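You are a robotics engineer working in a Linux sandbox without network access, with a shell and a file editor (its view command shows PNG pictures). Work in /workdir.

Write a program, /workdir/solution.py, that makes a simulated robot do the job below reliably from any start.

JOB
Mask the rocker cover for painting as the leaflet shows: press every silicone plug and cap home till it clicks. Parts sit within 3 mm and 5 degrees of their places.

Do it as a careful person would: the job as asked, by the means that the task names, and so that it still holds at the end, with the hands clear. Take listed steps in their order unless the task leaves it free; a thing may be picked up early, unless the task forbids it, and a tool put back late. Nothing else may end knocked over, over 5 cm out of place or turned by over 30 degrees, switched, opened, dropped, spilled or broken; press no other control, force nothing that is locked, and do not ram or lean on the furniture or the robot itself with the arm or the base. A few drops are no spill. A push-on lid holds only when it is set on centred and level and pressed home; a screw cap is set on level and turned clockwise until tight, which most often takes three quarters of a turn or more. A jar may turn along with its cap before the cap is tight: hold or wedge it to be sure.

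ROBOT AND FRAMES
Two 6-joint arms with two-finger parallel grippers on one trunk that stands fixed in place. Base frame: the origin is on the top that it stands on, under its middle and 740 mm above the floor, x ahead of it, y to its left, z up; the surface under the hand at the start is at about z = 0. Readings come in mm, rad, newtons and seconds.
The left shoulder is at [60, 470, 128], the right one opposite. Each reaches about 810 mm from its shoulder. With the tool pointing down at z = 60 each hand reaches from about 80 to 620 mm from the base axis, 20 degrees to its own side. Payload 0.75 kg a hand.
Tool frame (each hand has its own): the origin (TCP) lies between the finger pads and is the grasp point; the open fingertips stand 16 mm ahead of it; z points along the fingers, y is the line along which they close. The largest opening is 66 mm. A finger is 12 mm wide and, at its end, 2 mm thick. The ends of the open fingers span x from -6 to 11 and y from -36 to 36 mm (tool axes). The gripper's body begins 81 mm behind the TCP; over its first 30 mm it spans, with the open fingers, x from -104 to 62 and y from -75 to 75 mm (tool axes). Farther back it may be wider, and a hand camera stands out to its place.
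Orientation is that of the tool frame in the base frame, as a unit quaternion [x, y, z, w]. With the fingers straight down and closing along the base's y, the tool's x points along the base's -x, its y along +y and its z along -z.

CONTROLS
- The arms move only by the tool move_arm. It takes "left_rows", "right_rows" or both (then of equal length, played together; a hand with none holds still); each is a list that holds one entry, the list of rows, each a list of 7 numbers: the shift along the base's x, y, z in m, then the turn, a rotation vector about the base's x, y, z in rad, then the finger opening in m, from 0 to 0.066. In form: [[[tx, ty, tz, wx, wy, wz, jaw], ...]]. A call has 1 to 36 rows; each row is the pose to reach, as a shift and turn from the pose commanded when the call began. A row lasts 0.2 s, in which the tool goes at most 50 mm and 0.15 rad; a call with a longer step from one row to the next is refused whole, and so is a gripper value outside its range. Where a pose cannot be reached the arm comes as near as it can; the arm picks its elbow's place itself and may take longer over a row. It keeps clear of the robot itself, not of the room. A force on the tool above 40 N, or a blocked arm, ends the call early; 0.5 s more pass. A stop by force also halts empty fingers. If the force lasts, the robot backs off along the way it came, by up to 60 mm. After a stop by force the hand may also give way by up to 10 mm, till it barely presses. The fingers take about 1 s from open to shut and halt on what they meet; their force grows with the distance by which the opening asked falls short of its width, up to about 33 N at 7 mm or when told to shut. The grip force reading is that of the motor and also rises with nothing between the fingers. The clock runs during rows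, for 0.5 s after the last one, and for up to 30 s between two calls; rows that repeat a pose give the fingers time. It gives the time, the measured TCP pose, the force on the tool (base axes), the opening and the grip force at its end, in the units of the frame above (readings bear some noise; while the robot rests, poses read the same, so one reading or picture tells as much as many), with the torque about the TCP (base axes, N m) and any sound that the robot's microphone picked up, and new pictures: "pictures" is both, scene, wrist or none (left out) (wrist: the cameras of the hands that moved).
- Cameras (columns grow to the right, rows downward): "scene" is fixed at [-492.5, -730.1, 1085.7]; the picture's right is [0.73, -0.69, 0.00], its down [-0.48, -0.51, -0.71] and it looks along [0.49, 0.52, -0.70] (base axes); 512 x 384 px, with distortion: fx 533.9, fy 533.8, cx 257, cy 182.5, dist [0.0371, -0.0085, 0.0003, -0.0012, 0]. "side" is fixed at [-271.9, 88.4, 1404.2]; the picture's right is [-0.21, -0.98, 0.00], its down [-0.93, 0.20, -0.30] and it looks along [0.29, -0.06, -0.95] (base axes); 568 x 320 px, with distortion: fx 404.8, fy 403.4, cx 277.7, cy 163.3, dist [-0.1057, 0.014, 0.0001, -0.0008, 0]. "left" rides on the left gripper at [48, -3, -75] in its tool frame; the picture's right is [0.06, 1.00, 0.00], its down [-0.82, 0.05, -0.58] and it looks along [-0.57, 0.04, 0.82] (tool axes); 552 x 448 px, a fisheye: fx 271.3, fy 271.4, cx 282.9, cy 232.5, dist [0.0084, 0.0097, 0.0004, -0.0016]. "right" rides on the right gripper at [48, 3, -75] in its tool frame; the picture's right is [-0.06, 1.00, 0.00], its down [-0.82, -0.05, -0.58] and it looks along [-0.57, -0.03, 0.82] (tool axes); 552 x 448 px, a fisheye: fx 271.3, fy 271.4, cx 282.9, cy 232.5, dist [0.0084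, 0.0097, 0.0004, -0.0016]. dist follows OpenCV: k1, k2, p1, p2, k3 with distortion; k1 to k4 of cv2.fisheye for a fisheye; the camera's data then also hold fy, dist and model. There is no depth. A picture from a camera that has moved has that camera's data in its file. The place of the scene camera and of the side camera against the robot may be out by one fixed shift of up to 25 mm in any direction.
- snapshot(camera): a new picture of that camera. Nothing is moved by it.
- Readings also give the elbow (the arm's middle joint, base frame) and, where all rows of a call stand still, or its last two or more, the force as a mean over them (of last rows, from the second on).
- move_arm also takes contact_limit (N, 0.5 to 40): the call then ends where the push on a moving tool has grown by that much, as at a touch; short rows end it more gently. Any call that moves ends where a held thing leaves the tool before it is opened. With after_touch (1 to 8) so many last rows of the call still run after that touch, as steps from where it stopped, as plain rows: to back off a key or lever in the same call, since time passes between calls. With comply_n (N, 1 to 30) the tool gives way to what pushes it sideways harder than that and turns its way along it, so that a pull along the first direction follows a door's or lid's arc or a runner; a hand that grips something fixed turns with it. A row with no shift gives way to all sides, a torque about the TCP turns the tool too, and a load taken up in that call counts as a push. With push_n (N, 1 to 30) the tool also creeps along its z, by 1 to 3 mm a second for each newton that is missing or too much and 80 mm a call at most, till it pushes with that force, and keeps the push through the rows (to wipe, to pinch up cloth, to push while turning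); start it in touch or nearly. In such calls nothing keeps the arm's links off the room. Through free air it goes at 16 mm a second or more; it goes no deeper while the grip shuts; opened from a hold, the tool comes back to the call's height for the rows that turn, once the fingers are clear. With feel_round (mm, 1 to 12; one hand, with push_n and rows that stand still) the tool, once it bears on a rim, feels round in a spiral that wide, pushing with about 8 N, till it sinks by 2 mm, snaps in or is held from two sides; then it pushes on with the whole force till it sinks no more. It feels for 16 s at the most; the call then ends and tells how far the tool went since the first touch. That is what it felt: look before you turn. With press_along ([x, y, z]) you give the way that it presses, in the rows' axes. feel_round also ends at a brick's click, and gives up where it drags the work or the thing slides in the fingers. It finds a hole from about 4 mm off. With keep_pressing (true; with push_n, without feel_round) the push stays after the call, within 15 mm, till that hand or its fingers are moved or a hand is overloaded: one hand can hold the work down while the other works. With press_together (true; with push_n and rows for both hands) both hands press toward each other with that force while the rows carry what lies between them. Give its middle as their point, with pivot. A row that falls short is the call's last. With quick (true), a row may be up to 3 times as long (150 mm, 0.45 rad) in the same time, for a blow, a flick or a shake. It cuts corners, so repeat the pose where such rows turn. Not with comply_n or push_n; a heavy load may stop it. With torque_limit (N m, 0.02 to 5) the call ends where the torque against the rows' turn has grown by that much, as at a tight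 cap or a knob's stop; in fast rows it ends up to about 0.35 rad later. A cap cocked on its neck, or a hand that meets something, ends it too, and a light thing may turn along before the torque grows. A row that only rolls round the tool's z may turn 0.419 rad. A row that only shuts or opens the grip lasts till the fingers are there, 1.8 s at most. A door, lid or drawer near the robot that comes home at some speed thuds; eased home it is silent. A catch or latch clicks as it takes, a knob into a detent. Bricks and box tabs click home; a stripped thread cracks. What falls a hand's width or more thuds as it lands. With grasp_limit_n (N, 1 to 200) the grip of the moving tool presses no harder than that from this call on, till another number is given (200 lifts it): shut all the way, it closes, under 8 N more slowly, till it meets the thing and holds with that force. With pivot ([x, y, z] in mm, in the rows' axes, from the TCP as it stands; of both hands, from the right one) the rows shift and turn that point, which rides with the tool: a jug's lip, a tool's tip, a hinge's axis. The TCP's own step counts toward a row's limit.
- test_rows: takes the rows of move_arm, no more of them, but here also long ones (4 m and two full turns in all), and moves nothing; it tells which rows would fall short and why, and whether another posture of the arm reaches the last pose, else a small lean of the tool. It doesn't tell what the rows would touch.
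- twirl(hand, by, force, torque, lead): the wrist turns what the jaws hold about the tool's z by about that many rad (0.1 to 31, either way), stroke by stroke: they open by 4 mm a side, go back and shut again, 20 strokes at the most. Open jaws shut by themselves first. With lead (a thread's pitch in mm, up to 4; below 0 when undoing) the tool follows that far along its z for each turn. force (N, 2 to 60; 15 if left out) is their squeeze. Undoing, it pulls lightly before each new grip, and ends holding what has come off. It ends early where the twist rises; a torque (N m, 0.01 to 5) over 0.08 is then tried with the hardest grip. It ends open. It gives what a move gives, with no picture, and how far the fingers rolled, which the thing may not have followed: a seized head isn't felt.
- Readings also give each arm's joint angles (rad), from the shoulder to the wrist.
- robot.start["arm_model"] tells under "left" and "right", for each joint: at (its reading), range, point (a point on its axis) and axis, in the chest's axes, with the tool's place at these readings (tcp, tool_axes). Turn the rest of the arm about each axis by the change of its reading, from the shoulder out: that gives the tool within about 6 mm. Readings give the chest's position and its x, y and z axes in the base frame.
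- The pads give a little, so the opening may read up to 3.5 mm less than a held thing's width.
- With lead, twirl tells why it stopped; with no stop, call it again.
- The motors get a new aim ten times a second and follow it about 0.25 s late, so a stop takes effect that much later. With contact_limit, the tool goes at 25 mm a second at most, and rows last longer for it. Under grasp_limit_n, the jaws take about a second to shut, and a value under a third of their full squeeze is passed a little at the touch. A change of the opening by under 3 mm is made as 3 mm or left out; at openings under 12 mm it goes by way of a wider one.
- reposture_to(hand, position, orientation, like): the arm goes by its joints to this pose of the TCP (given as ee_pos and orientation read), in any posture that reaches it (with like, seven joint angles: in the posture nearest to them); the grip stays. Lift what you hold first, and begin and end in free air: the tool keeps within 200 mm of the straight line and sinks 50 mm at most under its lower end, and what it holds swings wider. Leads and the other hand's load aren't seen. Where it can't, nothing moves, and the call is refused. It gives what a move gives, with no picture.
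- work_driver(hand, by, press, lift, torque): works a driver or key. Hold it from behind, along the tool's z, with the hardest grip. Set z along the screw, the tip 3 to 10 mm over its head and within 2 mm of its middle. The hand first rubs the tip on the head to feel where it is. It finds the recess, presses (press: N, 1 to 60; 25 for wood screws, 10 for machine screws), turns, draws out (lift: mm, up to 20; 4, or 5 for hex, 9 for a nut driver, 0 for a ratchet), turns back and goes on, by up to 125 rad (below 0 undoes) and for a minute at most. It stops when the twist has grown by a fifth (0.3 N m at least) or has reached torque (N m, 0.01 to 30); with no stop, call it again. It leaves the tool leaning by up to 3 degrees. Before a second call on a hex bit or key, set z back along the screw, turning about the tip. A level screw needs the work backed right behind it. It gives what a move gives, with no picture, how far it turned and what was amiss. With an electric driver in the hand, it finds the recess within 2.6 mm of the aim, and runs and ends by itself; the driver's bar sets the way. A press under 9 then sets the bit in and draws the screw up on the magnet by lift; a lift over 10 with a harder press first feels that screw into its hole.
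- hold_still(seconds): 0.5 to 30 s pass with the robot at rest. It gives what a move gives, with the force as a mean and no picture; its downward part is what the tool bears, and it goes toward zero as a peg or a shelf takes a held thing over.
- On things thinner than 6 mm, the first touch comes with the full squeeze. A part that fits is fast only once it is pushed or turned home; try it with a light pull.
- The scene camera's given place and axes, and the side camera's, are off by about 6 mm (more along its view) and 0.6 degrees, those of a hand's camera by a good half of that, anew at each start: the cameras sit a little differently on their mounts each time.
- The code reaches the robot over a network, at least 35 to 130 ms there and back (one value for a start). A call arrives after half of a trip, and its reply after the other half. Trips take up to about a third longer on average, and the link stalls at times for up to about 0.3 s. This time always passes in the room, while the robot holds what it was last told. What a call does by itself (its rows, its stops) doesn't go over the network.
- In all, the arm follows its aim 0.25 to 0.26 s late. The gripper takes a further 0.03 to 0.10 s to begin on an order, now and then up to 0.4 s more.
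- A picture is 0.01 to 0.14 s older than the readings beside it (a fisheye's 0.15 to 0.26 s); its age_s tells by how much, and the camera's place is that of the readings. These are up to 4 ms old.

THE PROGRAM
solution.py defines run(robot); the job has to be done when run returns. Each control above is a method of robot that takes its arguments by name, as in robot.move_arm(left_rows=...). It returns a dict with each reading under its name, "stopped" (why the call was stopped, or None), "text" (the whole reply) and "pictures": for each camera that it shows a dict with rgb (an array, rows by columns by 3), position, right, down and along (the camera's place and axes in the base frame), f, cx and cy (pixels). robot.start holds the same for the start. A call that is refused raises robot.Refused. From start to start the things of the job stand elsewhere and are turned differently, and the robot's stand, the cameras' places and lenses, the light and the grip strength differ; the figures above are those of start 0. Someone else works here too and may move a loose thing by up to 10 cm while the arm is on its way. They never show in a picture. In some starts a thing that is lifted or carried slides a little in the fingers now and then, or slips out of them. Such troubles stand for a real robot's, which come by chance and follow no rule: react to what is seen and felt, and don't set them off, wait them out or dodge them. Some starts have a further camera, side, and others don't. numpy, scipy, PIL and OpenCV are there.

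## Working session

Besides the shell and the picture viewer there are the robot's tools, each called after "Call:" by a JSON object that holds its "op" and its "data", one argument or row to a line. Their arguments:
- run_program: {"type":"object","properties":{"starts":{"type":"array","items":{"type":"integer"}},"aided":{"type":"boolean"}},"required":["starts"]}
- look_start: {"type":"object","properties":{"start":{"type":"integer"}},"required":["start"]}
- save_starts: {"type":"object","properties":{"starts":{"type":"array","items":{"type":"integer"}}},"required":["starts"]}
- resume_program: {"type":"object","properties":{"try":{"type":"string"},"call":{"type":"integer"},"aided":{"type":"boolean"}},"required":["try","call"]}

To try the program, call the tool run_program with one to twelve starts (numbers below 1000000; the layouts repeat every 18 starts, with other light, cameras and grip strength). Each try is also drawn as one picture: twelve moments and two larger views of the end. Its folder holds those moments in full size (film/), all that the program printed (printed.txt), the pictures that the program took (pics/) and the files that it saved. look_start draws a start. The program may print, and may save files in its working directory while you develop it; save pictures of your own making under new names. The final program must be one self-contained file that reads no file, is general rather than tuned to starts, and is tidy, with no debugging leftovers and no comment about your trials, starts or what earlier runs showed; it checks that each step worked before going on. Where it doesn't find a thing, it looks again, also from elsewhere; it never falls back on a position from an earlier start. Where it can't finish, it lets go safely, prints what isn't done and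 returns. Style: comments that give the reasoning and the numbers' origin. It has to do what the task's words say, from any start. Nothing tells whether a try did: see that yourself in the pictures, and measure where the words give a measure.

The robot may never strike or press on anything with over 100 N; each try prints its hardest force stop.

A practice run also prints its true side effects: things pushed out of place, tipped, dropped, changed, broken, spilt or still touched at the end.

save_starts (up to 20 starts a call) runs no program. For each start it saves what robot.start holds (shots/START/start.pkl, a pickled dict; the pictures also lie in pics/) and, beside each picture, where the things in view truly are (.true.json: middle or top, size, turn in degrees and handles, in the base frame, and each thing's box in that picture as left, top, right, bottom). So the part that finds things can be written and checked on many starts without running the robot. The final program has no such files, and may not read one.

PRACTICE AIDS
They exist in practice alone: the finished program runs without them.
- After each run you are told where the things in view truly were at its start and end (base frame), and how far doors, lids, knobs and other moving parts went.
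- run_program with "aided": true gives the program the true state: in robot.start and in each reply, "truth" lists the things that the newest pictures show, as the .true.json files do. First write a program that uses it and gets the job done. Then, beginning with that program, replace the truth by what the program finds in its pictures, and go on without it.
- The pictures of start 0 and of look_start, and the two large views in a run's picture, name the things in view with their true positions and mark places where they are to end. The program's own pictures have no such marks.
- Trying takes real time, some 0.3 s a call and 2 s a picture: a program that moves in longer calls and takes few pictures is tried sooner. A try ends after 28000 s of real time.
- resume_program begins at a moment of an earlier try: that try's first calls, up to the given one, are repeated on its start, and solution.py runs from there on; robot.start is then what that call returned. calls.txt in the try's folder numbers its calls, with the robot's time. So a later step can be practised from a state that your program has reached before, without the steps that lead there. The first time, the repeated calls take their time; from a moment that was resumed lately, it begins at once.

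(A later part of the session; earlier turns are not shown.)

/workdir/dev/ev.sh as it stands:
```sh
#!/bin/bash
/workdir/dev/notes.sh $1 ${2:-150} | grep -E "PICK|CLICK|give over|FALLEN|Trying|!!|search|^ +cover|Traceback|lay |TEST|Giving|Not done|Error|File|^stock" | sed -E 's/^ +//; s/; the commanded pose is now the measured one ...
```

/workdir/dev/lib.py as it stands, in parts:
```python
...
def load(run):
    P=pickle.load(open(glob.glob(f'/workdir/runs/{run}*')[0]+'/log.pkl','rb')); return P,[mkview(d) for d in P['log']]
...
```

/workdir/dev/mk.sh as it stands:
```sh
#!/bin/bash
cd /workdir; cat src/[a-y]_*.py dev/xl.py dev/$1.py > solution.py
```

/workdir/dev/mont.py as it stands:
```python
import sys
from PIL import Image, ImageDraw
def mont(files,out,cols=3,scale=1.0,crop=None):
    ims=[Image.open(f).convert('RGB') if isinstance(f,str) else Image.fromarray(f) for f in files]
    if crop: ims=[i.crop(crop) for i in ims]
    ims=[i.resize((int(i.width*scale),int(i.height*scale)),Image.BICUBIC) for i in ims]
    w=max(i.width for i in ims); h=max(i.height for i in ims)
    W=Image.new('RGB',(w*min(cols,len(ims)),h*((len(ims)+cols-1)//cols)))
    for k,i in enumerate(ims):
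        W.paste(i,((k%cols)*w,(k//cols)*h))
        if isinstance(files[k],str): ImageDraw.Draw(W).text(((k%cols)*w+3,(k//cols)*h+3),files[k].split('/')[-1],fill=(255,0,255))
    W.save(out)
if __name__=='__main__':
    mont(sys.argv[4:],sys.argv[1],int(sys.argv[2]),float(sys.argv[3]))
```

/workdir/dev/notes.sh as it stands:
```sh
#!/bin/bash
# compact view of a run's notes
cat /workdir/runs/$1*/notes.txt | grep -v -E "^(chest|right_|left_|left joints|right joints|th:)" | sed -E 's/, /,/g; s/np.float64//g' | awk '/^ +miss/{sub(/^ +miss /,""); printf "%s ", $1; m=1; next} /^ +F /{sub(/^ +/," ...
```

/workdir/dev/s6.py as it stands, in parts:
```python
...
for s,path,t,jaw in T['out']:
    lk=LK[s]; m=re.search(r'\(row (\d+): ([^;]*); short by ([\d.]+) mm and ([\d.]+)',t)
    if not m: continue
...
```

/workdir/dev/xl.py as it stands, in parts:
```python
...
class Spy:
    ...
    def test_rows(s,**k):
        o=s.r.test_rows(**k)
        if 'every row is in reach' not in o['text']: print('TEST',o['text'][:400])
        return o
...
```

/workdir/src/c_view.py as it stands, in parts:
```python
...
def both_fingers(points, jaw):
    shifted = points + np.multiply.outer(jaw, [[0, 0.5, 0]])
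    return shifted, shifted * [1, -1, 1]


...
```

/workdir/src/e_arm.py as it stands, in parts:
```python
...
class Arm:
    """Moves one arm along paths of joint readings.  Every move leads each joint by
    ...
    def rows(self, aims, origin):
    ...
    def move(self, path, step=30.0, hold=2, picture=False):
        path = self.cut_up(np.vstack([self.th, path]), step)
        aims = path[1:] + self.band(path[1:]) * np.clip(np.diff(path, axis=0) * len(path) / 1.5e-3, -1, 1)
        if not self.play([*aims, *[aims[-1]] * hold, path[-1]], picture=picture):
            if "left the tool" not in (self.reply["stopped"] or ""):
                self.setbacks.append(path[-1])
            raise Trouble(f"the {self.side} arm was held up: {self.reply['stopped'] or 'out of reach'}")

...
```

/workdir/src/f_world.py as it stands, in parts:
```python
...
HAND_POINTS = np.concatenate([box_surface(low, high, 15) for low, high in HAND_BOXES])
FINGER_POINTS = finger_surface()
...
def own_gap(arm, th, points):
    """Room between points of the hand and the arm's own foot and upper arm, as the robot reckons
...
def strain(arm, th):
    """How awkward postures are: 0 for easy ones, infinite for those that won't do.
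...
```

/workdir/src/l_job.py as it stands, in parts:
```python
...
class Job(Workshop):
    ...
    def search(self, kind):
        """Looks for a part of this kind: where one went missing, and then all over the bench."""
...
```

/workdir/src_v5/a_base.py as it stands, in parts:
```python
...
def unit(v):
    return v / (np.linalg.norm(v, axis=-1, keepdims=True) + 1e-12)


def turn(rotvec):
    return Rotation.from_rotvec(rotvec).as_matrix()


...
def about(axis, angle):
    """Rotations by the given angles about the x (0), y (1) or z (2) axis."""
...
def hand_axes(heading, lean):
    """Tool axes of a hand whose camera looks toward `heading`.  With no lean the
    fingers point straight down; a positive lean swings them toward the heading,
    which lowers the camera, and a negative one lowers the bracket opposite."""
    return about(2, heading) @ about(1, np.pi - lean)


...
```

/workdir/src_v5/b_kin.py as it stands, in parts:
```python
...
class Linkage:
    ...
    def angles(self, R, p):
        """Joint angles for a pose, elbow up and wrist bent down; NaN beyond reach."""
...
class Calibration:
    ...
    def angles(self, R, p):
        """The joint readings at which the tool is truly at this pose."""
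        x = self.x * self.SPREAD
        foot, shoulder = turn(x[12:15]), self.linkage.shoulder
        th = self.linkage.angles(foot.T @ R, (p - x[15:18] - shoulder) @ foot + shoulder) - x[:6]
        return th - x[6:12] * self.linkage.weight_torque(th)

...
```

Call:
{"op": "run_program", "data": {
  "starts": [100,106,90]
}}

```text
start 100: the program ran to its end; ended at 1132 s after 435 calls; force stops 0; side effects: none; picture: runs/040_start100/film.png
truly, at the start (base frame, mm): yellow filler plug middle [116.0, 308.0, 28.0], turned -90.0 degrees; red well plug middle [116.0, 238.0, 28.0], turned -90.0 degrees; red well plug middle [241.0, 198.0, 28.0], turned 61.0 degrees; red well plug middle [186.0, 210.0, 28.0], turned 119.0 degrees; blue thread plug middle [244.0, 340.0, 18.0], turned 164.0 degrees; blue thread plug middle [136.0, 352.0, 6.0], turned 105.0 degrees; blue thread plug middle [294.0, 241.0, 6.0], turned -163.0 degrees; blue thread plug middle [168.0, 255.0, 18.0], turned -138.0 degrees; orange stub cap middle [217.0, -358.0, 13.0], turned -108.0 degrees; orange stub cap middle [174.0, -261.0, 21.0], turned -172.0 degrees; green stud cap middle [263.0, -304.0, 12.0], turned -19.0 degrees; green stud cap middle [87.0, -232.0, 18.0], turned 26.0 degrees; green stud cap middle [217.0, -286.0, 18.0], turned -139.0 degrees; green stud cap middle [284.0, -238.0, 6.0], turned 70.0 degrees; masking leaflet middle [424.0, -117.0, 133.0], turned -96.0 degrees; rocker cover middle [170.0, -10.0, 34.0], turned -90.0 degrees
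truly, at the end (base frame, mm): yellow filler plug middle [126.0, 110.0, 60.0], turned -23.0 degrees; red well plug middle [170.0, -10.0, 60.0], turned -23.0 degrees; red well plug middle [170.0, -90.0, 60.0], turned 121.0 degrees; red well plug middle [170.0, 70.0, 60.0], turned 163.0 degrees; blue thread plug middle [122.0, -50.0, 59.0], turned 53.0 degrees; blue thread plug middle [136.0, 352.0, 6.0], turned 105.0 degrees; blue thread plug middle [122.0, 30.0, 59.0], turned 134.0 degrees; blue thread plug middle [170.0, -142.0, 59.0], turned 77.0 degrees; orange stub cap middle [217.0, -358.0, 13.0], turned -108.0 degrees; orange stub cap middle [174.0, -261.0, 21.0], turned -172.0 degrees; green stud cap middle [263.0, -304.0, 12.0], turned -19.0 degrees; green stud cap middle [87.0, -232.0, 18.0], turned 26.0 degrees; green stud cap middle [217.0, -286.0, 18.0], turned -139.0 degrees; green stud cap middle [284.0, -238.0, 6.0], turned 70.0 degrees; cap board middle [169.0, -275.0, 11.0], turned -90.0 degrees; plug board middle [171.0, 252.0, 10.0], turned -94.0 degrees
7 606

start 106: the program ran to its end; ended at 1841 s after 824 calls; force stops 0; side effects: none; picture: runs/040_start106/film.png
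truly, at the start (base frame, mm): yellow filler plug middle [66.0, 293.0, 16.0], turned 126.0 degrees; red well plug middle [116.0, 238.0, 28.0], turned -90.0 degrees; red well plug middle [207.0, 363.0, 12.0], turned 150.0 degrees; red well plug middle [288.0, 238.0, 12.0], turned -126.0 degrees; blue thread plug middle [259.0, 332.0, 18.0], turned -151.0 degrees; blue thread plug middle [151.0, 277.0, 18.0], turned -59.0 degrees; blue thread plug middle [220.0, 229.0, 18.0], turned 78.0 degrees; blue thread plug middle [112.0, 342.0, 18.0], turned 112.0 degrees; orange stub cap middle [148.0, -361.0, 9.0], turned -101.0 degrees; orange stub cap middle [244.0, -301.0, 21.0], turned 153.0 degrees; green stud cap middle [199.0, -250.0, 18.0], turned 103.0 degrees; green stud cap middle [58.0, -283.0, 6.0], turned -109.0 degrees; green stud cap middle [186.0, -318.0, 18.0], turned 109.0 degrees; green stud cap middle [282.0, -228.0, 6.0], turned -127.0 degrees; masking leaflet middle [421.0, 45.0, 133.0], turned -92.0 degrees; plug board middle [174.0, 270.0, 10.0], turned -90.0 degrees
truly, at the end (base frame, mm): yellow filler plug middle [127.0, 110.0, 60.0], turned -165.0 degrees; red well plug middle [170.0, 69.0, 60.0], turned -32.0 degrees; red well plug middle [170.0, -91.0, 60.0], turned -78.0 degrees; red well plug middle [170.0, -11.0, 60.0], turned 78.0 degrees; blue thread plug middle [169.0, -143.0, 59.0], turned 48.0 degrees; blue thread plug middle [122.0, 30.0, 59.0], turned 41.0 degrees; blue thread plug middle [122.0, -130.0, 59.0], turned 56.0 degrees; blue thread plug middle [122.0, -50.0, 59.0], turned 13.0 degrees; orange stub cap middle [218.0, -96.0, 60.0], turned 90.0 degrees; orange stub cap middle [217.0, -141.0, 60.0], turned -64.0 degrees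; green stud cap middle [221.0, 111.0, 59.0], turned -37.0 degrees; green stud cap middle [58.0, -283.0, 6.0], turned -109.0 degrees; green stud cap middle [218.0, -46.0, 59.0], turned -19.0 degrees; green stud cap middle [218.0, 34.0, 59.0], turned 154.0 degrees; plug board middle [174.0, 270.0, 10.0], turned -90.0 degrees; cap board middle [169.0, -275.0, 11.0], turned -90.0 degrees
13 1008

start 90: the program ran to its end; ended at 2064 s after 947 calls; force stops 0; side effects: none; picture: runs/040_start90/film.png
truly, at the start (base frame, mm): yellow filler plug middle [85.0, 337.0, 28.0], turned 65.0 degrees; red well plug middle [139.0, 182.0, 12.0], turned 165.0 degrees; red well plug middle [165.0, 347.0, 28.0], turned -156.0 degrees; red well plug middle [175.0, 250.0, 28.0], turned -80.0 degrees; blue thread plug middle [217.0, 345.0, 27.0], turned -80.0 degrees; blue thread plug middle [284.0, 231.0, 6.0], turned -59.0 degrees; blue thread plug middle [180.0, 303.0, 18.0], turned -14.0 degrees; blue thread plug middle [276.0, 310.0, 6.0], turned -158.0 degrees; orange stub cap middle [140.0, -262.0, 21.0], turned -1.0 degrees; orange stub cap middle [94.0, -271.0, 21.0], turned -27.0 degrees; green stud cap middle [172.0, -190.0, 9.0], turned 47.0 degrees; green stud cap middle [68.0, -335.0, 6.0], turned -137.0 degrees; green stud cap middle [93.0, -215.0, 18.0], turned -154.0 degrees; green stud cap middle [228.0, -332.0, 18.0], turned -85.0 degrees; cap board middle [165.0, -273.0, 11.0], turned -90.0 degrees; plug board middle [165.0, 281.0, 10.0], turned -80.0 degrees
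truly, at the end (base frame, mm): yellow filler plug middle [126.0, 109.0, 60.0], turned 158.0 degrees; red well plug middle [170.0, -91.0, 60.0], turned 144.0 degrees; red well plug middle [170.0, -11.0, 60.0], turned -151.0 degrees; red well plug middle [170.0, 69.0, 60.0], turned 36.0 degrees; blue thread plug middle [122.0, 29.0, 59.0], turned -59.0 degrees; blue thread plug middle [122.0, -51.0, 59.0], turned -117.0 degrees; blue thread plug middle [122.0, -131.0, 59.0], turned 29.0 degrees; blue thread plug middle [170.0, -143.0, 59.0], turned -41.0 degrees; orange stub cap middle [218.0, -96.0, 60.0], turned -35.0 degrees; orange stub cap middle [218.0, -141.0, 60.0], turned 0.0 degrees; green stud cap middle [218.0, -46.0, 59.0], turned 118.0 degrees; green stud cap middle [218.0, 34.0, 59.0], turned 156.0 degrees; green stud cap middle [220.0, 111.0, 59.0], turned -75.0 degrees; green stud cap middle [174.0, 123.0, 59.0], turned 128.0 degrees; plug board middle [164.0, 283.0, 10.0], turned -80.0 degrees; cap board middle [165.0, -273.0, 11.0], turned -90.0 degrees
14 1192
```

```bash
cd /workdir; for s in 100 106 90; do echo "=== $s"; dev/ev.sh 040_start$s 170; done; grep -c TEST runs/040*/notes.txt; grep -A8 "make room" runs/040_start100/notes.txt | cut -c1-150 | head -60
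```

```text
=== 100

stock [('yel',(0.73)),('red',(0.88)),('red',(0.83)),('red',(0.78)),('blu',(0.82)),('blu',(0.78)),('blu',(0.77)),('blu',(0.59)),('ora',(0.9)),('ora',(0.81)),('gre',(0.75))
PICK yel t137 v28 cost 0.3 [-54.0,318.2,29.3] az1.00 -> (-44,120) l - lean 40 sup 0.63 d [-0.8,-0.6,-0.9] str 0 => ok
PICK red t216 v35 cost 0.1 [15.8,220.2,27.8] az1.00 -> (0,80) l - lean 15 sup 0.71 d [0.1,0.1,-0.0] str 0 => ok
PICK red t271 v40 cost 0.1 [-54.5,247.9,28.0] az1.00 -> (0,0) l - lean 20 sup 0.73 d [-0.9,0.1,-0.2] str 0 => ok
PICK red t323 v45 cost 0.3 [71.1,208.0,27.8] az1.00 -> (0,-80) l - lean 35 sup 0.69 d [-1.7,-0.1,-0.1] str 0 => ok
PICK blu t380 v50 cost 1.1 [74.6,350.5,17.8] az0.14 -> (-48,-40) l - lean -45 sup 0.82 d [-0.8,-0.6,-0.4] str 0 => ok
PICK blu t447 v55 cost 2.9 [123.9,251.1,5.8] az0.14 -> (-48,40) l - lean 45 sup 0.79 d [-0.9,1.7,0.7] str 0 => ok
PICK blu t505 v60 cost 4.9 [-2.1,265.1,17.8] az0.14 -> (0,-132) l l lean -5 sup 0.87 d [0.3,-0.6,-0.2] str 0
lay left 0.06 0.8 [165.81 333.99   5.77] [0.64 0.76 0.14]
PICK blu t548 v64 cost 0.7 [165.6,332.0,5.8] az0.14 -> (0,-132) l - lean -35 sup 0.75 d [-0.3,0.5,-0.6] str 0 => ok
cover board [  0.82 267.    -0.  ] -0.05 [34.57 74.  ]
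TEST left hand would fall short: row 15,16,17,18,19,20,21,22,23 (row 15: the arm would meet the robot's body; short by 8.0 mm and 0.0 rad; no clear posture reaches the la
TEST left hand would fall short: row 15,16,17,18,19,20,21,22,23 (row 15: the arm would meet the robot's body; short by 6.0 mm and 0.0 rad; no clear posture reaches the la
TEST left hand would fall short: row 16,17,18,19,20 (row 16: the arm would meet the robot's body; short by 14.0 mm and 0.0 rad; no clear posture reaches the last pose fro
TEST left hand would fall short: row 15,16,17,18,19,20,21,22,23 (row 15: the arm would meet the robot's body; short by 7.0 mm and 0.0 rad; no clear posture reaches the la
TEST left hand would fall short: row 15,16,17,18,19,20,21,22,23 (row 15: the arm would meet the robot's body; short by 7.0 mm and 0.0 rad; no clear posture reaches the la
cover board [  0.13 262.02  -0.  ] -0.06 [36.36 74.  ]
TEST left hand would fall short: row 15,16,17,18,19,20,21,22,23 (row 15: the arm would meet the robot's body; short by 8.0 mm and 0.0 rad; no clear posture reaches the la
TEST left hand would fall short: row 16,17,18,19,20 (row 16: the arm would meet the robot's body; short by 12.0 mm and 0.0 rad; no clear posture reaches the last pose fro
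TEST left hand would fall short: row 15,16,17,18,19,20,21,22,23 (row 15: the arm would meet the robot's body; short by 7.0 mm and 0.0 rad; no clear posture reaches the la
TEST left hand would fall short: row 15,16,17,18,19,20,21,22,23 (row 15: the arm would meet the robot's body; short by 8.0 mm and 0.0 rad; no clear posture reaches the la
TEST left hand would fall short: row 16,17,18,19,20 (row 16: the arm would meet the robot's body; short by 13.0 mm and 0.0 rad; no clear posture reaches the last pose fro
TEST left hand would fall short: row 15,16,17,18,19,20,21,22,23 (row 15: the arm would meet the robot's body; short by 8.0 mm and 0.0 rad; no clear posture reaches the la
TEST left hand would fall short: row 16,17,18,19,20 (row 16: the arm would meet the robot's body; short by 10.0 mm and 0.0 rad; no clear posture reaches the last pose fro
TEST left hand would fall short: row 15,16,17,18,19,20,21,22,23 (row 15: the arm would meet the robot's body; short by 8.0 mm and 0.0 rad; no clear posture reaches the la
TEST left hand would fall short: row 15,16,17,18,19,20,21,22,23 (row 15: the arm would meet the robot's body; short by 8.0 mm and 0.0 rad; no clear posture reaches the la
TEST left hand would fall short: row 16,17,18,19,20 (row 16: the arm would meet the robot's body; short by 11.0 mm and 0.0 rad; no clear posture reaches the last pose fro
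TEST left hand would fall short: row 14,15,16,17,18,19,20,21,22,23 (row 14: the arm would meet the robot's body; short by 4.0 mm and 0.0 rad; no clear posture reaches the
TEST left hand would fall short: row 15,16,17,18,19,20 (row 15: the arm would meet the robot's body; short by 4.0 mm and 0.0 rad; no clear posture reaches the last pose f
TEST left hand would fall short: row 15,16,17,18,19,20,21,22,23 (row 15: the arm would meet the robot's body; short by 13.0 mm and 0.0 rad; no clear posture reaches the l
TEST left hand would fall short: row 14,15,16,17,18,19,20,21,22,23 (row 14: the arm would meet the robot's body; short by 5.0 mm and 0.0 rad; no clear posture reaches the
TEST left hand would fall short: row 15,16,17,18,19,20 (row 15: the arm would meet the robot's body; short by 7.0 mm and 0.0 rad; no clear posture reaches the last pose f
search [  0.13 262.02  -0.  ]
search [-70. 210.   0.]
search [110. 210.   0.]
search [-70. 390.   0.]
search [110. 390.   0.]
search [260. 330.   0.]
search [-70.   0.   0.]
search [110.   0.   0.]
search [ -70. -210.    0.]
search [ 110. -210.    0.]
search [ 260. -330.    0.]
!! None ["right hand out of reach,approached as far as the arm can: row 17 (row 17: the arm can't take that pose from this posture; short by 16.0 mm and 0.07 rad)"]
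search [ -70. -390.    0.]
search [ 110. -390.    0.]
Giving up: no blue is to be found.
Not done: 1 of 4 of the blues.
Not done: 2 of 2 of the oranges.
Not done: 4 of 4 of the greens.
=== 106

stock [('yel',(0.83)),('red',(0.83)),('red',(0.82)),('red',(0.87)),('blu',(0.79)),('blu',(0.84)),('blu',(0.8)),('blu',(0.89)),('ora',(0.96)),('ora',(0.89)),('gre',(0.93))
PICK yel t139 v28 cost 3.3 [-105.1,303.2,16.1] az0.15 -> (-44,120) l l lean 40 sup 0.87 d [-0.8,-0.4,0.4] str 0
lay left 0.07 0.28 [151.58 403.91  16.14] [0.55 0.82 0.15]
PICK yel t194 v32 cost 0.2 [150.4,403.4,16.1] az0.15 -> (-44,120) l - lean -45 sup 0.80 d [-1.1,0.3,-0.1] str 0 => ok
PICK red t252 v37 cost 0.1 [-54.2,247.9,28.6] az1.00 -> (0,80) l - lean 15 sup 0.79 d [-0.0,0.1,0.5] str 0 => ok
PICK red t313 v44 cost 0.7 [37.0,373.8,12.1] az0.15 -> (0,-80) l - lean -25 sup 0.71 d [0.2,-0.6,-0.2] str 0 => ok
PICK red t371 v49 cost 3.1 [118.7,248.8,12.1] az0.15 -> (0,0) l l lean 15 sup 0.82 d [0.8,-0.5,-0.6] str 0
lay left 0.05 0.26 [143.08 359.06  12.06] [0.03 0.99 0.15]
PICK red t426 v53 cost 0.2 [141.5,359.2,12.1] az0.15 -> (0,0) l - lean -45 sup 0.86 d [0.3,-0.2,0.1] str 0 => ok
PICK blu t501 v60 cost 0.9 [89.3,343.0,16.9] az0.14 -> (0,-132) l - lean -35 sup 0.79 d [1.0,-0.5,-0.4] str 0 => ok
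PICK blu t571 v67 cost 1.2 [-19.3,287.5,17.8] az0.14 -> (-48,-40) l - lean -40 sup 0.76 d [0.2,-0.4,-0.3] str 0
!! None ["left hand out of reach,approached as far as the arm can: row 6 (row 6: the arm would meet the robot's body; short by 6.0 mm and 0.0 rad)"]
Trying again: the left arm was held up: out of reach.
PICK blu t591 v68 cost 2.7 [-19.3,287.5,17.8] az0.14 -> (-48,40) l - lean 40 sup 0.86 d [0.1,-0.4,1.1] str 0 => ok
PICK blu t643 v73 cost 3.2 [-58.5,352.6,17.8] az0.14 -> (-48,-40) l - lean -45 sup 0.88 d [-0.9,1.0,-0.0] str 0 => ok
PICK blu t701 v80 cost 3.9 [50.2,239.4,17.8] az0.14 -> (-48,-120) l l lean 5 sup 0.91 d [-0.6,-0.1,0.0] str 0
lay left 0.1 1.13 [102.58 400.99   5.77] [-0.6  -0.78  0.14]
PICK blu t752 v84 cost 1.0 [100.4,402.4,5.8] az0.14 -> (-48,-120) l - lean -35 sup 0.83 d [-0.0,0.1,-0.8] str 0 => ok
PICK ora t832 v93 cost 2.1 [74.0,-291.9,21.2] az0.00 -> (48,-130) r - lean -35 sup 0.90 d [0.1,0.3,-0.4] str 0 => ok
PICK ora t899 v100 cost 4.3 [-22.5,-351.5,9.2] az0.00 -> (48,-85) r r lean -35 sup 0.91 d [0.3,0.4,-0.1] str 0
lay right 0.0 0.39 [ 259.35 -369.3     9.17] [0.39 0.92 0.  ]
PICK ora t954 v104 cost 0.4 [257.4,-371.8,9.2] az0.00 -> (48,-85) r - lean -40 sup 0.88 d [-0.9,0.2,-1.5] str 0 => ok
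TEST right hand would fall short: row 18,19 (row 18: the arm would meet the robot's body; short by 8.0 mm and 0.0 rad; no clear posture reaches the last pose from here; i
TEST right hand would fall short: row 18,19 (row 18: the arm would meet the robot's body; short by 8.0 mm and 0.0 rad; no clear posture reaches the last pose from here; i
TEST right hand would fall short: row 18,19 (row 18: the arm would meet the robot's body; short by 11.0 mm and 0.0 rad; no clear posture reaches the last pose from here; 
TEST right hand would fall short: row 17,18,19 (row 17: the arm would meet the robot's body; short by 5.0 mm and 0.0 rad; no clear posture reaches the last pose from here
TEST right hand would fall short: row 18,19 (row 18: the arm would meet the robot's body; short by 5.0 mm and 0.0 rad; no clear posture reaches the last pose from here; i
TEST right hand would fall short: row 17,18,19 (row 17: the arm would meet the robot's body; short by 10.0 mm and 0.0 rad; no clear posture reaches the last pose from her
TEST right hand would fall short: row 18,19 (row 18: the arm would meet the robot's body; short by 11.0 mm and 0.0 rad; no clear posture reaches the last pose from here; 
TEST right hand would fall short: row 18,19 (row 18: the arm would meet the robot's body; short by 4.0 mm and 0.0 rad; no clear posture reaches the last pose from here; i
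PICK gre t1037 v117 cost 3.1 [29.0,-240.5,17.9] az0.00 -> (48,-35) r r lean -5 sup 0.90 d [-0.5,2.3,0.7] str 0
lay right 0.0 0.71 [ 221.61 -427.06    5.95] [ 0.66 -0.75  0.  ]
PICK gre t1099 v121 cost 0.7 [219.9,-427.3,5.9] az0.00 -> (50,122) r - lean -40 sup 0.90 d [-0.7,0.4,-0.1] str 0 => ok
PICK gre t1157 v126 cost 3.3 [-112.4,-273.8,5.9] az0.00 -> (48,-35) r r lean 20 sup 0.89 d [0.2,-0.3,0.6] str 0
TEST right hand would fall short: row 7 (row 7: the arm would meet the robot's body; short by 10.0 mm and 0.0 rad; no clear posture reaches the last pose from here; it do
TEST right hand would fall short: row 18,19 (row 18: the arm would meet the robot's body; short by 10.0 mm and 0.0 rad; no clear posture reaches the last pose from here; 
TEST right hand would fall short: row 18,19 (row 18: the arm would meet the robot's body; short by 6.0 mm and 0.0 rad; no clear posture reaches the last pose from here; i
TEST right hand would fall short: row 18,19,20 (row 18: the arm would meet the robot's body; short by 13.0 mm and 0.0 rad; no clear posture reaches the last pose from her
TEST right hand would fall short: row 18,19,20 (row 18: the arm would meet the robot's body; short by 8.0 mm and 0.0 rad; no clear posture reaches the last pose from here
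TEST right hand would fall short: row 18,19 (row 18: the arm would meet the robot's body; short by 13.0 mm and 0.0 rad; no clear posture reaches the last pose from here; 
TEST right hand would fall short: row 17,18,19 (row 17: the arm would meet the robot's body; short by 4.0 mm and 0.0 rad; no clear posture reaches the last pose from here
TEST right hand would fall short: row 18,19 (row 18: the arm would meet the robot's body; short by 8.0 mm and 0.0 rad; no clear posture reaches the last pose from here; i
TEST right hand would fall short: row 18,19 (row 18: the arm would meet the robot's body; short by 10.0 mm and 0.0 rad; no clear posture reaches the last pose from here; 
PICK gre t1170 v127 cost 3.1 [112.5,-218.8,5.9] az0.00 -> (48,45) r r lean 0 sup 0.84 d [-0.9,-0.9,-0.2] str 0
lay right 0.02 0.73 [ 155.06 -372.85    5.95] [0.5  0.86 0.  ]
TEST right hand would fall short: row 18,19 (row 18: the arm would meet the robot's body; short by 7.0 mm and 0.0 rad; no clear posture reaches the last pose from here; i
TEST right hand would fall short: row 18,19 (row 18: the arm would meet the robot's body; short by 5.0 mm and 0.0 rad; no clear posture reaches the last pose from here; i
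TEST right hand would fall short: row 17,18,19 (row 17: the arm would meet the robot's body; short by 10.0 mm and 0.0 rad; no clear posture reaches the last pose from her
TEST right hand would fall short: row 17,18,19 (row 17: the arm would meet the robot's body; short by 6.0 mm and 0.0 rad; no clear posture reaches the last pose from here
TEST right hand would fall short: row 18,19 (row 18: the arm would meet the robot's body; short by 11.0 mm and 0.0 rad; no clear posture reaches the last pose from here; 
TEST right hand would fall short: row 18,19 (row 18: the arm would meet the robot's body; short by 11.0 mm and 0.0 rad; no clear posture reaches the last pose from here; 
TEST right hand would fall short: row 18,19 (row 18: the arm would meet the robot's body; short by 5.0 mm and 0.0 rad; no clear posture reaches the last pose from here; i
TEST right hand would fall short: row 18,19 (row 18: the arm would meet the robot's body; short by 9.0 mm and 0.0 rad; no clear posture reaches the last pose from here; i
PICK gre t1220 v131 cost 0.7 [154.7,-373.2,5.9] az0.00 -> (48,45) r - lean -40 sup 0.90 d [0.3,-0.2,-0.3] str 0 => ok
PICK gre t1296 v140 cost 3.6 [-112.2,-274.0,5.9] az0.00 -> (4,134) r r lean -20 sup 0.89 d [0.3,1.1,1.0] str 0
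TEST right hand would fall short: row 6,7 (row 6: the arm would meet the robot's body; short by 3.0 mm and 0.0 rad; no clear posture reaches the last pose from here; it d
TEST right hand would fall short: row 18,19,20 (row 18: the arm would meet the robot's body; short by 7.0 mm and 0.0 rad; no clear posture reaches the last pose from here
TEST right hand would fall short: row 19,20 (row 19: the arm would meet the robot's body; short by 13.0 mm and 0.0 rad; no clear posture reaches the last pose from here; 
TEST right hand would fall short: row 19,20 (row 19: the arm would meet the robot's body; short by 12.0 mm and 0.0 rad; no clear posture reaches the last pose from here; 
TEST right hand would fall short: row 18,19 (row 18: the arm would meet the robot's body; short by 9.0 mm and 0.0 rad; no clear posture reaches the last pose from here; i
TEST right hand would fall short: row 19 (row 19: the arm would meet the robot's body; short by 3.0 mm and 0.0 rad; no clear posture reaches the last pose from here; it d
TEST right hand would fall short: row 17,18,19 (row 17: the arm would meet the robot's body; short by 5.0 mm and 0.0 rad; no clear posture reaches the last pose from here
TEST right hand would fall short: row 18,19 (row 18: the arm would meet the robot's body; short by 7.0 mm and 0.0 rad; no clear posture reaches the last pose from here; i
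TEST right hand would fall short: row 18,19 (row 18: the arm would meet the robot's body; short by 12.0 mm and 0.0 rad; no clear posture reaches the last pose from here; 
PICK gre t1304 v141 cost 3.6 [15.5,-308.8,17.9] az0.00 -> (48,-35) r r lean -40 sup 0.90 d [-0.5,2.5,0.8] str 0
lay right 0.08 0.79 [ 233.41 -411.98    5.95] [-0.31 -0.95  0.  ]
TEST right hand would fall short: row 17,18,19 (row 17: the arm would meet the robot's body; short by 9.0 mm and 0.0 rad; no clear posture reaches the last pose from here
TEST right hand would fall short: row 17,18,19 (row 17: the arm would meet the robot's body; short by 4.0 mm and 0.0 rad; no clear posture reaches the last pose from here
TEST right hand would fall short: row 18,19 (row 18: the arm would meet the robot's body; short by 9.0 mm and 0.0 rad; no clear posture reaches the last pose from here; i
PICK gre t1353 v145 cost 0.7 [231.9,-411.3,5.9] az0.00 -> (48,-35) r - lean -40 sup 0.90 d [1.0,0.6,0.1] str 0 => ok
TEST right hand would fall short: row 18,19 (row 18: the arm would meet the robot's body; short by 13.0 mm and 0.0 rad; no clear posture reaches the last pose from here; 
TEST right hand would fall short: row 18,19 (row 18: the arm would meet the robot's body; short by 8.0 mm and 0.0 rad; no clear posture reaches the last pose from here; i
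TEST right hand would fall short: row 18,19 (row 18: the arm would meet the robot's body; short by 5.0 mm and 0.0 rad; no clear posture reaches the last pose from here; i
PICK gre t1421 v150 cost 5.4 [-111.9,-273.0,5.9] az0.00 -> (4,134) r r lean -15 sup 0.88 d [0.3,0.1,1.1] str 0
TEST right hand would fall short: row 6 (row 6: the arm would meet the robot's body; short by 9.0 mm and 0.0 rad; no clear posture reaches the last pose from here; it doe
TEST right hand would fall short: row 18,19,20 (row 18: the arm would meet the robot's body; short by 10.0 mm and 0.0 rad; no clear posture reaches the last pose from her
TEST right hand would fall short: row 18,19,20 (row 18: the arm would meet the robot's body; short by 5.0 mm and 0.0 rad; no clear posture reaches the last pose from here
TEST right hand would fall short: row 17,18,19 (row 17: the arm would meet the robot's body; short by 9.0 mm and 0.0 rad; no clear posture reaches the last pose from here
TEST right hand would fall short: row 19,20 (row 19: the arm would meet the robot's body; short by 11.0 mm and 0.0 rad; no clear posture reaches the last pose from here; 
TEST right hand would fall short: row 18,19 (row 18: the arm would meet the robot's body; short by 4.0 mm and 0.0 rad; no clear posture reaches the last pose from here; i
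TEST right hand would fall short: row 18,19 (row 18: the arm would meet the robot's body; short by 9.0 mm and 0.0 rad; no clear posture reaches the last pose from here; i
TEST right hand would fall short: row 17,18,19 (row 17: the arm would meet the robot's body; short by 5.0 mm and 0.0 rad; no clear posture reaches the last pose from here
TEST right hand would fall short: row 18,19 (row 18: the arm would meet the robot's body; short by 11.0 mm and 0.0 rad; no clear posture reaches the last pose from here; 
TEST right hand would fall short: row 18,19 (row 18: the arm would meet the robot's body; short by 9.0 mm and 0.0 rad; no clear posture reaches the last pose from here; i
TEST right hand would fall short: row 17,18,19 (row 17: the arm would meet the robot's body; short by 12.0 mm and 0.0 rad; no clear posture reaches the last pose from her
TEST right hand would fall short: row 17,18,19 (row 17: the arm would meet the robot's body; short by 8.0 mm and 0.0 rad; no clear posture reaches the last pose from here
TEST right hand would fall short: row 17,18,19 (row 17: the arm would meet the robot's body; short by 4.0 mm and 0.0 rad; no clear posture reaches the last pose from here
TEST right hand would fall short: row 18,19 (row 18: the arm would meet the robot's body; short by 8.0 mm and 0.0 rad; no clear posture reaches the last pose from here; i
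TEST right hand would fall short: row 18,19 (row 18: the arm would meet the robot's body; short by 10.0 mm and 0.0 rad; no clear posture reaches the last pose from here; 
TEST right hand would fall short: row 17,18,19 (row 17: the arm would meet the robot's body; short by 4.0 mm and 0.0 rad; no clear posture reaches the last pose from here
TEST right hand would fall short: row 18,19 (row 18: the arm would meet the robot's body; short by 11.0 mm and 0.0 rad; no clear posture reaches the last pose from here; 
TEST right hand would fall short: row 18,19 (row 18: the arm would meet the robot's body; short by 9.0 mm and 0.0 rad; no clear posture reaches the last pose from here; i
TEST right hand would fall short: row 17,18,19 (row 17: the arm would meet the robot's body; short by 8.0 mm and 0.0 rad; no clear posture reaches the last pose from here
TEST right hand would fall short: row 17,18,19 (row 17: the arm would meet the robot's body; short by 4.0 mm and 0.0 rad; no clear posture reaches the last pose from here
TEST right hand would fall short: row 17,18,19 (row 17: the arm would meet the robot's body; short by 10.0 mm and 0.0 rad; no clear posture reaches the last pose from her
TEST right hand would fall short: row 18,19 (row 18: the arm would meet the robot's body; short by 11.0 mm and 0.0 rad; no clear posture reaches the last pose from here; 
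TEST right hand would fall short: row 18,19 (row 18: the arm would meet the robot's body; short by 5.0 mm and 0.0 rad; no clear posture reaches the last pose from here; i
TEST right hand would fall short: row 18,19 (row 18: the arm would meet the robot's body; short by 7.0 mm and 0.0 rad; no clear posture reaches the last pose from here; i
TEST right hand would fall short: row 17,18,19 (row 17: the arm would meet the robot's body; short by 4.0 mm and 0.0 rad; no clear posture reaches the last pose from here
TEST right hand would fall short: row 18,19 (row 18: the arm would meet the robot's body; short by 11.0 mm and 0.0 rad; no clear posture reaches the last pose from here; 
TEST right hand would fall short: row 18,19 (row 18: the arm would meet the robot's body; short by 9.0 mm and 0.0 rad; no clear posture reaches the last pose from here; i
search [  -1. -265.    0.]
search [ -70. -210.    0.]
search [ 110. -210.    0.]
search [ -70. -390.    0.]
search [ 110. -390.    0.]
search [ 260. -330.    0.]
search [-70.   0.   0.]
search [110.   0.   0.]
search [-70. 210.   0.]
search [110. 210.   0.]
search [260. 330.   0.]
search [-70. 390.   0.]
search [110. 390.   0.]
Giving up: no green is to be found.
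Not done: 1 of 4 of the greens.
=== 90

stock [('yel',(0.78)),('red',(0.95)),('red',(0.84)),('red',(0.84)),('blu',(0.83)),('blu',(0.8)),('blu',(0.73)),('blu',(0.74)),('ora',(0.87)),('ora',(0.9)),('gre',(0.91)),
PICK yel t128 v28 cost 2.0 [-85.3,347.9,27.8] az1.00 -> (-44,120) l - lean -35 sup 0.90 d [0.2,-0.9,0.8] str 0 => ok
PICK red t184 v33 cost 0.1 [5.0,260.3,27.7] az1.00 -> (0,80) l - lean 15 sup 0.78 d [-0.2,0.2,0.4] str 0 => ok
PICK red t245 v38 cost 0.2 [-5.5,357.7,27.8] az1.00 -> (0,0) l - lean 30 sup 0.73 d [-0.6,-0.4,0.4] str 0 => ok
PICK red t312 v45 cost 3.3 [-31.4,192.4,13.7] az0.06 -> (0,-80) l l lean -15 sup 0.87 d [-0.8,-1.5,-0.9] str 0
lay left 0.06 0.3 [183.39 333.88  12.06] [-0.3   0.94  0.15]
PICK red t365 v49 cost 0.2 [182.5,335.1,12.1] az0.15 -> (0,-80) l - lean -45 sup 0.90 d [0.5,-0.2,-0.7] str 0 => ok
PICK blu t437 v56 cost 0.1 [46.8,355.8,27.0] az1.00 -> (-48,40) l - lean 25 sup 0.50 d [-0.9,0.6,0.1] str 0 => ok
PICK blu t509 v63 cost 1.6 [105.5,320.3,5.8] az0.14 -> (0,-132) l - lean -35 sup 0.74 d [-0.5,-0.5,-0.8] str 0 => ok
PICK blu t591 v72 cost 4.4 [114.0,241.0,5.8] az0.14 -> (-48,-40) l l lean 50 sup 0.82 d [-0.4,-1.1,0.2] str 0
lay left 0.01 0.39 [210.08 293.35   5.77] [0.84 0.53 0.14]
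PICK blu t650 v76 cost 0.4 [207.6,294.6,5.8] az0.14 -> (-48,-40) l - lean -40 sup 0.69 d [0.0,0.3,-0.4] str 0 => ok
PICK blu t709 v81 cost 5.3 [9.3,313.4,17.8] az0.14 -> (-48,-120) l l lean -15 sup 0.88 d [-0.2,1.0,-0.6] str 0
lay left 0.06 1.02 [158.23 189.13   5.77] [0.34 0.93 0.14]
PICK blu t770 v85 cost 1.0 [157.3,189.9,5.8] az0.14 -> (-48,-120) l - lean -35 sup 0.78 d [0.4,0.7,-1.2] str 0 => ok
give over
PICK ora t870 v97 cost 4.1 [-30.2,-252.2,21.2] az0.00 -> (48,-130) r r lean -15 sup 0.84 d [-0.1,0.9,-0.0] str 0
lay right 0.08 0.46 [ 236.62 -397.5     9.17] [ 0.56 -0.83  0.  ]
PICK ora t928 v101 cost 1.9 [232.0,-397.1,5.1] az0.00 -> (48,-85) r - lean -40 sup 0.92 d [-0.5,0.3,-0.6] str 0 => ok
PICK ora t1004 v110 cost 4.3 [-75.5,-261.4,21.2] az0.00 -> (48,-130) r r lean -35 sup 0.84 d [4.9,0.5,0.4] str 0
lay right 0.0 0.39 [ 203.67 -391.64    9.17] [ 1.   -0.08  0.  ]
PICK ora t1060 v114 cost 5.1 [203.3,-392.3,5.5] az0.00 -> (48,-130) r r lean 0 sup 0.92 d [0.6,0.0,-0.4] str 0
lay right 0.1 0.48 [ 145.4  -326.84    9.17] [ 0.66 -0.75  0.  ]
PICK ora t1112 v118 cost 0.7 [144.3,-326.0,6.0] az0.00 -> (48,-130) r - lean -40 sup 0.92 d [-0.0,-0.3,-0.8] str 0 => ok
give over
PICK gre t1226 v134 cost 3.3 [-76.6,-205.8,18.6] az0.00 -> (50,122) r r lean -25 sup 0.89 d [-2.9,-1.3,0.6] str 0
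lay right 0.0 0.75 [ 250.6  -389.      5.95] [-0.85  0.52  0.  ]
PICK gre t1295 v138 cost 0.7 [251.1,-389.7,5.9] az0.00 -> (50,122) r - lean -40 sup 0.87 d [-0.3,0.2,-0.4] str 0 => ok
PICK gre t1364 v143 cost 3.2 [2.4,-180.6,8.4] az0.22 -> (48,-35) r r lean -15 sup 0.76 d [-0.2,-0.1,-0.2] str 0
lay right 0.13 0.84 [ 257.81 -422.13    5.95] [-0.85  0.53  0.  ]
PICK gre t1420 v147 cost 1.3 [254.3,-421.3,3.2] az0.00 -> (48,45) r - lean -40 sup 0.85 d [1.7,0.3,0.1] str 0
lay right 0.07 1.14 [ 198.92 -401.18    5.95] [ 0.57 -0.82  0.  ]
PICK gre t1537 v166 cost 0.8 [200.2,-404.4,5.9] az0.00 -> (48,-35) r - lean -40 sup 0.82 d [-0.1,-0.1,-0.8] str 0
lay right 0.09 1.62 [ 140.1  -282.23    5.95] [ 0.47 -0.88  0.  ]
PICK gre t1671 v189 cost 3.9 [69.2,-340.3,5.9] az0.00 -> (48,45) r r lean 15 sup 0.89 d [-0.1,-0.7,-0.4] str 0
lay right 0.03 1.46 [ 252.23 -426.9     5.95] [-0.96  0.28  0.  ]
PICK gre t1728 v193 cost 1.3 [253.0,-428.6,5.9] az0.00 -> (4,134) r - lean -45 sup 0.86 d [-1.1,0.9,-1.3] str 0 => ok
PICK gre t1804 v202 cost 4.4 [-102.9,-327.0,5.9] az0.00 -> (48,-35) r r lean -35 sup 0.89 d [0.2,1.7,0.1] str 0
lay right 0.01 1.55 [ 200.15 -346.67    5.95] [ 0.95 -0.33  0.  ]
PICK gre t1855 v206 cost 2.1 [198.5,-347.9,5.9] az0.00 -> (48,45) r - lean -35 sup 0.85 d [-0.6,0.9,-0.7] str 0 => ok
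PICK gre t1923 v211 cost 9.3 [139.8,-284.0,5.9] az0.00 -> (48,-35) r r lean -25 sup 0.77 d [-0.7,0.0,-0.1] str 0
lay right 0.03 1.75 [ 232.74 -384.89    5.95] [-0.77  0.64  0.  ]
PICK gre t1977 v215 cost 1.7 [230.8,-385.8,5.9] az0.00 -> (48,-35) r - lean -45 sup 0.85 d [0.7,0.2,-0.2] str 0 => ok
runs/040_start100/notes.txt:20
runs/040_start106/notes.txt:67
runs/040_start90/notes.txt:0
    make room [-34.38 362.02   5.77] [ -0.18 -20.    -0.  ] 0.5 15.0
      miss [-0.2, 0.3, -0.7] 0.3
    cover board [  0.82 267.    -0.  ] -0.05 [34.57 74.  ]
  boards 65/118 0/0 5/17
  boards 49/94 0/0 0/13
TEST left hand would fall short: row 15, 16, 17, 18, 19, 20, 21, 22, 23 (row 15: the arm would meet the robot's body; short by 8.0 mm and 0.0 rad; no 
TEST left hand would fall short: row 15, 16, 17, 18, 19, 20, 21, 22, 23 (row 15: the arm would meet the robot's body; short by 6.0 mm and 0.0 rad; no 
TEST left hand would fall short: row 16, 17, 18, 19, 20 (row 16: the arm would meet the robot's body; short by 14.0 mm and 0.0 rad; no clear posture r
TEST left hand would fall short: row 15, 16, 17, 18, 19, 20, 21, 22, 23 (row 15: the arm would meet the robot's body; short by 7.0 mm and 0.0 rad; no 
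--
    make room [-34.28 362.8    5.77] [ -0.69 -12.98  -0.  ] 0.45 15.0
      miss [0.2, -0.2, 0.2] 0.2
    cover board [  0.13 262.02  -0.  ] -0.06 [36.36 74.  ]
  boards 68/118 0/0 10/23
  boards 46/88 0/0 0/2
TEST left hand would fall short: row 15, 16, 17, 18, 19, 20, 21, 22, 23 (row 15: the arm would meet the robot's body; short by 8.0 mm and 0.0 rad; no 
TEST left hand would fall short: row 16, 17, 18, 19, 20 (row 16: the arm would meet the robot's body; short by 12.0 mm and 0.0 rad; no clear posture r
TEST left hand would fall short: row 15, 16, 17, 18, 19, 20, 21, 22, 23 (row 15: the arm would meet the robot's body; short by 7.0 mm and 0.0 rad; no 
TEST left hand would fall short: row 15, 16, 17, 18, 19, 20, 21, 22, 23 (row 15: the arm would meet the robot's body; short by 8.0 mm and 0.0 rad; no 
```

```bash
cd /workdir/dev; cat > e20.py <<'EOF'
import re
def run(robot):
    A=Arm(robot,'right'); L=A.linkage; rnd=np.random.default_rng(0); out=[]
    A.move([L.angles(hand_axes(0.,0.),np.array([280,-430,280.]))])
    pts=np.concatenate([HAND_POINTS[::3],*both_fingers(FINGER_POINTS[::5],25.)])
    def ok(th): return np.isfinite(strain(A,th)) and own_gap(A,th,pts)>-12
    t0=time.time(); n=0
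    while n<700 and time.time()-t0<420:
        b=rnd.uniform(-1.0,1.75); r=rnd.uniform(120,230); p=L.shoulder*[1,1,0]+[r*np.cos(b),r*np.sin(b),rnd.uniform(5,110)]
        R=hand_axes(rnd.uniform(-np.pi,np.pi),rnd.uniform(-0.8,1.0))@about(0,rnd.uniform(-0.5,0.5))
        th=L.angles(R,p)
        if not ok(th) or th[2]<2.25: continue
        outp=p+[0,0,60]+90*unit((p-L.shoulder)*[1,1,0]); th0=L.angles(R,outp)
        if not ok(th0): continue
        path=list(np.linspace(A.th,th0,7)[1:])+[L.angles(R,outp+t*(p-outp)) for t in (0.4,0.7,0.85,1)]
        if not np.isfinite(path).all(): continue
        for _ in range(200):
            p2=p+rnd.normal(0,7,3); R2=turn(rnd.normal(0,0.08,3))@R; t2=L.angles(R2,p2)
            if p2[2]>0 and ok(t2) and np.abs(t2-path[-1]).max()<0.4: p,R=p2,R2; path.append(t2)
            if len(path)==30: break
        A.jaw_aim=rnd.choice([0,25,45.])
        try: text=robot.test_rows(**A.rows(path,A.th))['text']
        except robot.Refused as e: print(e); continue
        out.append((np.array(path),A.jaw_aim,text)); n+=1
    pickle.dump((robot.start,out),open('probe.pkl','wb')); print(n,sum('every row' in o[2] for o in out))
EOF
./mk.sh e20
```

```text
(no output)
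```

Call:
{"op": "run_program", "data": {
  "starts": [3]
}}

```text
start 3: the program ran to its end; ended at 87 s after 701 calls; force stops 0; side effects: none; picture: runs/041_start3/film.png
truly, at the start (base frame, mm): yellow filler plug middle [231.0, 379.0, 16.0], turned -2.0 degrees; red well plug middle [216.0, 238.0, 28.0], turned -90.0 degrees; red well plug middle [279.0, 308.0, 28.0], turned -90.0 degrees; red well plug middle [279.0, 238.0, 28.0], turned -90.0 degrees; blue thread plug middle [361.0, 316.0, 18.0], turned 81.0 degrees; blue thread plug middle [404.0, 220.0, 6.0], turned 13.0 degrees; blue thread plug middle [380.0, 275.0, 15.0], turned -12.0 degrees; blue thread plug middle [350.0, 173.0, 6.0], turned -61.0 degrees; orange stub cap middle [236.0, -262.0, 21.0], turned 171.0 degrees; orange stub cap middle [302.0, -371.0, 9.0], turned 91.0 degrees; green stud cap middle [337.0, -229.0, 18.0], turned 117.0 degrees; green stud cap middle [235.0, -306.0, 18.0], turned 56.0 degrees; green stud cap middle [176.0, -326.0, 18.0], turned 36.0 degrees; green stud cap middle [274.0, -239.0, 18.0], turned 61.0 degrees; masking leaflet middle [507.0, -24.0, 133.0], turned -98.0 degrees; rocker cover middle [270.0, -10.0, 34.0], turned -90.0 degrees
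truly, at the end (base frame, mm): yellow filler plug middle [231.0, 379.0, 16.0], turned -2.0 degrees; red well plug middle [216.0, 238.0, 28.0], turned -90.0 degrees; red well plug middle [279.0, 308.0, 28.0], turned -90.0 degrees; red well plug middle [279.0, 238.0, 28.0], turned -90.0 degrees; blue thread plug middle [361.0, 316.0, 18.0], turned 81.0 degrees; blue thread plug middle [404.0, 220.0, 6.0], turned 13.0 degrees; blue thread plug middle [380.0, 275.0, 15.0], turned -12.0 degrees; blue thread plug middle [350.0, 173.0, 6.0], turned -61.0 degrees; orange stub cap middle [236.0, -262.0, 21.0], turned 171.0 degrees; orange stub cap middle [302.0, -371.0, 9.0], turned 91.0 degrees; green stud cap middle [337.0, -229.0, 18.0], turned 117.0 degrees; green stud cap middle [235.0, -306.0, 18.0], turned 56.0 degrees; green stud cap middle [176.0, -326.0, 18.0], turned 36.0 degrees; green stud cap middle [274.0, -239.0, 18.0], turned 61.0 degrees; plug board middle [274.0, 270.0, 10.0], turned -90.0 degrees; cap board middle [260.0, -273.0, 11.0], turned -95.0 degrees
700 330
```

```bash
cd /workdir/dev; cat > o1.py <<'EOF'
from lib2 import *
import re,collections
start,out=pickle.load(open('/workdir/runs/041_start3/probe.pkl','rb'))
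A=Arm(types.SimpleNamespace(start=start),'right'); L=A.linkage
print(collections.Counter(re.sub(r'[\d.\-]+','#',re.search(r'\(row \d+: ([^;]*)',t)[1]) for _,_,t in out if 'every row' not in t))
print([t for _,_,t in out if 'every row' not in t][:3])
TH=[];J=[];F=[];FIRST=[];SH=[]
for path,jaw,t in out:
    bad=[] if 'every row' in t else [int(x)-1 for x in re.search(r'short: row ([\d, ]+)',t)[1].split(',')]
    if bad and "robot's body" not in t: continue
    for i in range(6,len(path)):
        TH.append(path[i]);J.append(jaw);F.append(i in bad);FIRST.append(bool(bad) and i==bad[0]); SH.append(float(re.search(r'short by ([\d.]+)',t)[1]) if FIRST[-1] else 0)
TH,J,F,FIRST,SH=map(np.array,(TH,J,F,FIRST,SH)); print(len(F),F.sum(),FIRST.sum())
pickle.dump((TH,J,F,FIRST,SH),open('own.pkl','wb'))
g=np.array([min(own_gap(A,th,p) for p in (HAND_POINTS,*both_fingers(FINGER_POINTS,j))) for th,j in zip(TH,J)])
for lo,hi in zip((-30,-10,-5,0,5,10,15,20,30,45),(-10,-5,0,5,10,15,20,30,45,300)):
    m=(g>=lo)&(g<hi); print(lo,hi,m.sum(),'%.2f'%F[m].mean(),' | ',' '.join('%.2f(%d)'%(F[k].mean(),k.sum()) if k.any() else '-' for a in (2.0,2.4,2.5,2.6,2.7,2.8) for k in [m&(TH[:,2]>=a)&(TH[:,2]<(a+0.1 if a>2 else 2.4))]))
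print(L.limits,L.upper,L.fore,L.hand,L.shoulder)
EOF
python3 o1.py
```

```text
Counter({"the arm would meet the robot's body": 370})
["right hand would fall short: row 24, 29, 30 (row 24: the arm would meet the robot's body; short by 6.0 mm and 0.07 rad; no clear posture reaches the last pose from here; it does with the tool turned by [0.017, 0.175, -0.192] rad about the base axes)", "right hand would fall short: row 10, 11, 12, 13, 14, 15, 16 (row 10: the arm would meet the robot's body; short by 8.0 mm and 0.0 rad; another posture of the arm reaches the last pose)", "right hand would fall short: row 10, 11 (row 10: the arm would meet the robot's body; short by 15.0 mm and 0.0 rad; another posture of the arm reaches the last pose)"]
16800 3755 352
-30 -10 921 0.89  |  0.90(21) 0.96(46) 0.95(140) 0.83(256) 0.85(245) 0.95(154)
-10 -5 1001 0.78  |  0.74(46) 0.85(103) 0.86(162) 0.71(291) 0.78(240) 0.80(95)
-5 0 1072 0.61  |  0.62(56) 0.68(130) 0.68(225) 0.62(317) 0.56(227) 0.53(83)
0 5 1176 0.42  |  0.33(106) 0.46(169) 0.50(298) 0.48(324) 0.31(177) 0.26(74)
5 10 1163 0.27  |  0.12(129) 0.39(148) 0.34(355) 0.25(321) 0.23(132) 0.12(58)
10 15 1271 0.17  |  0.13(153) 0.22(208) 0.22(406) 0.16(329) 0.09(117) 0.06(52)
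15 20 1147 0.13  |  0.12(170) 0.17(272) 0.14(338) 0.09(254) 0.07(81) 0.03(32)
20 30 2283 0.06  |  0.05(508) 0.07(672) 0.06(649) 0.09(309) 0.09(113) 0.00(32)
30 45 2845 0.04  |  0.02(1148) 0.05(900) 0.05(542) 0.06(207) 0.02(42) 0.00(6)
45 300 3921 0.02  |  0.01(3049) 0.03(581) 0.10(159) 0.03(30) 0.00(3) -
[[-3.05  3.05]
 [-1.82  1.22]
 [ 0.03  3.11]
 [-3.05  3.05]
 [-1.83  2.2 ]
 [-3.05  3.05]] [ 59.59  -0.   300.03] 299.99800917695933 199.81932452117917 [  60.1 -470.   128. ]
```

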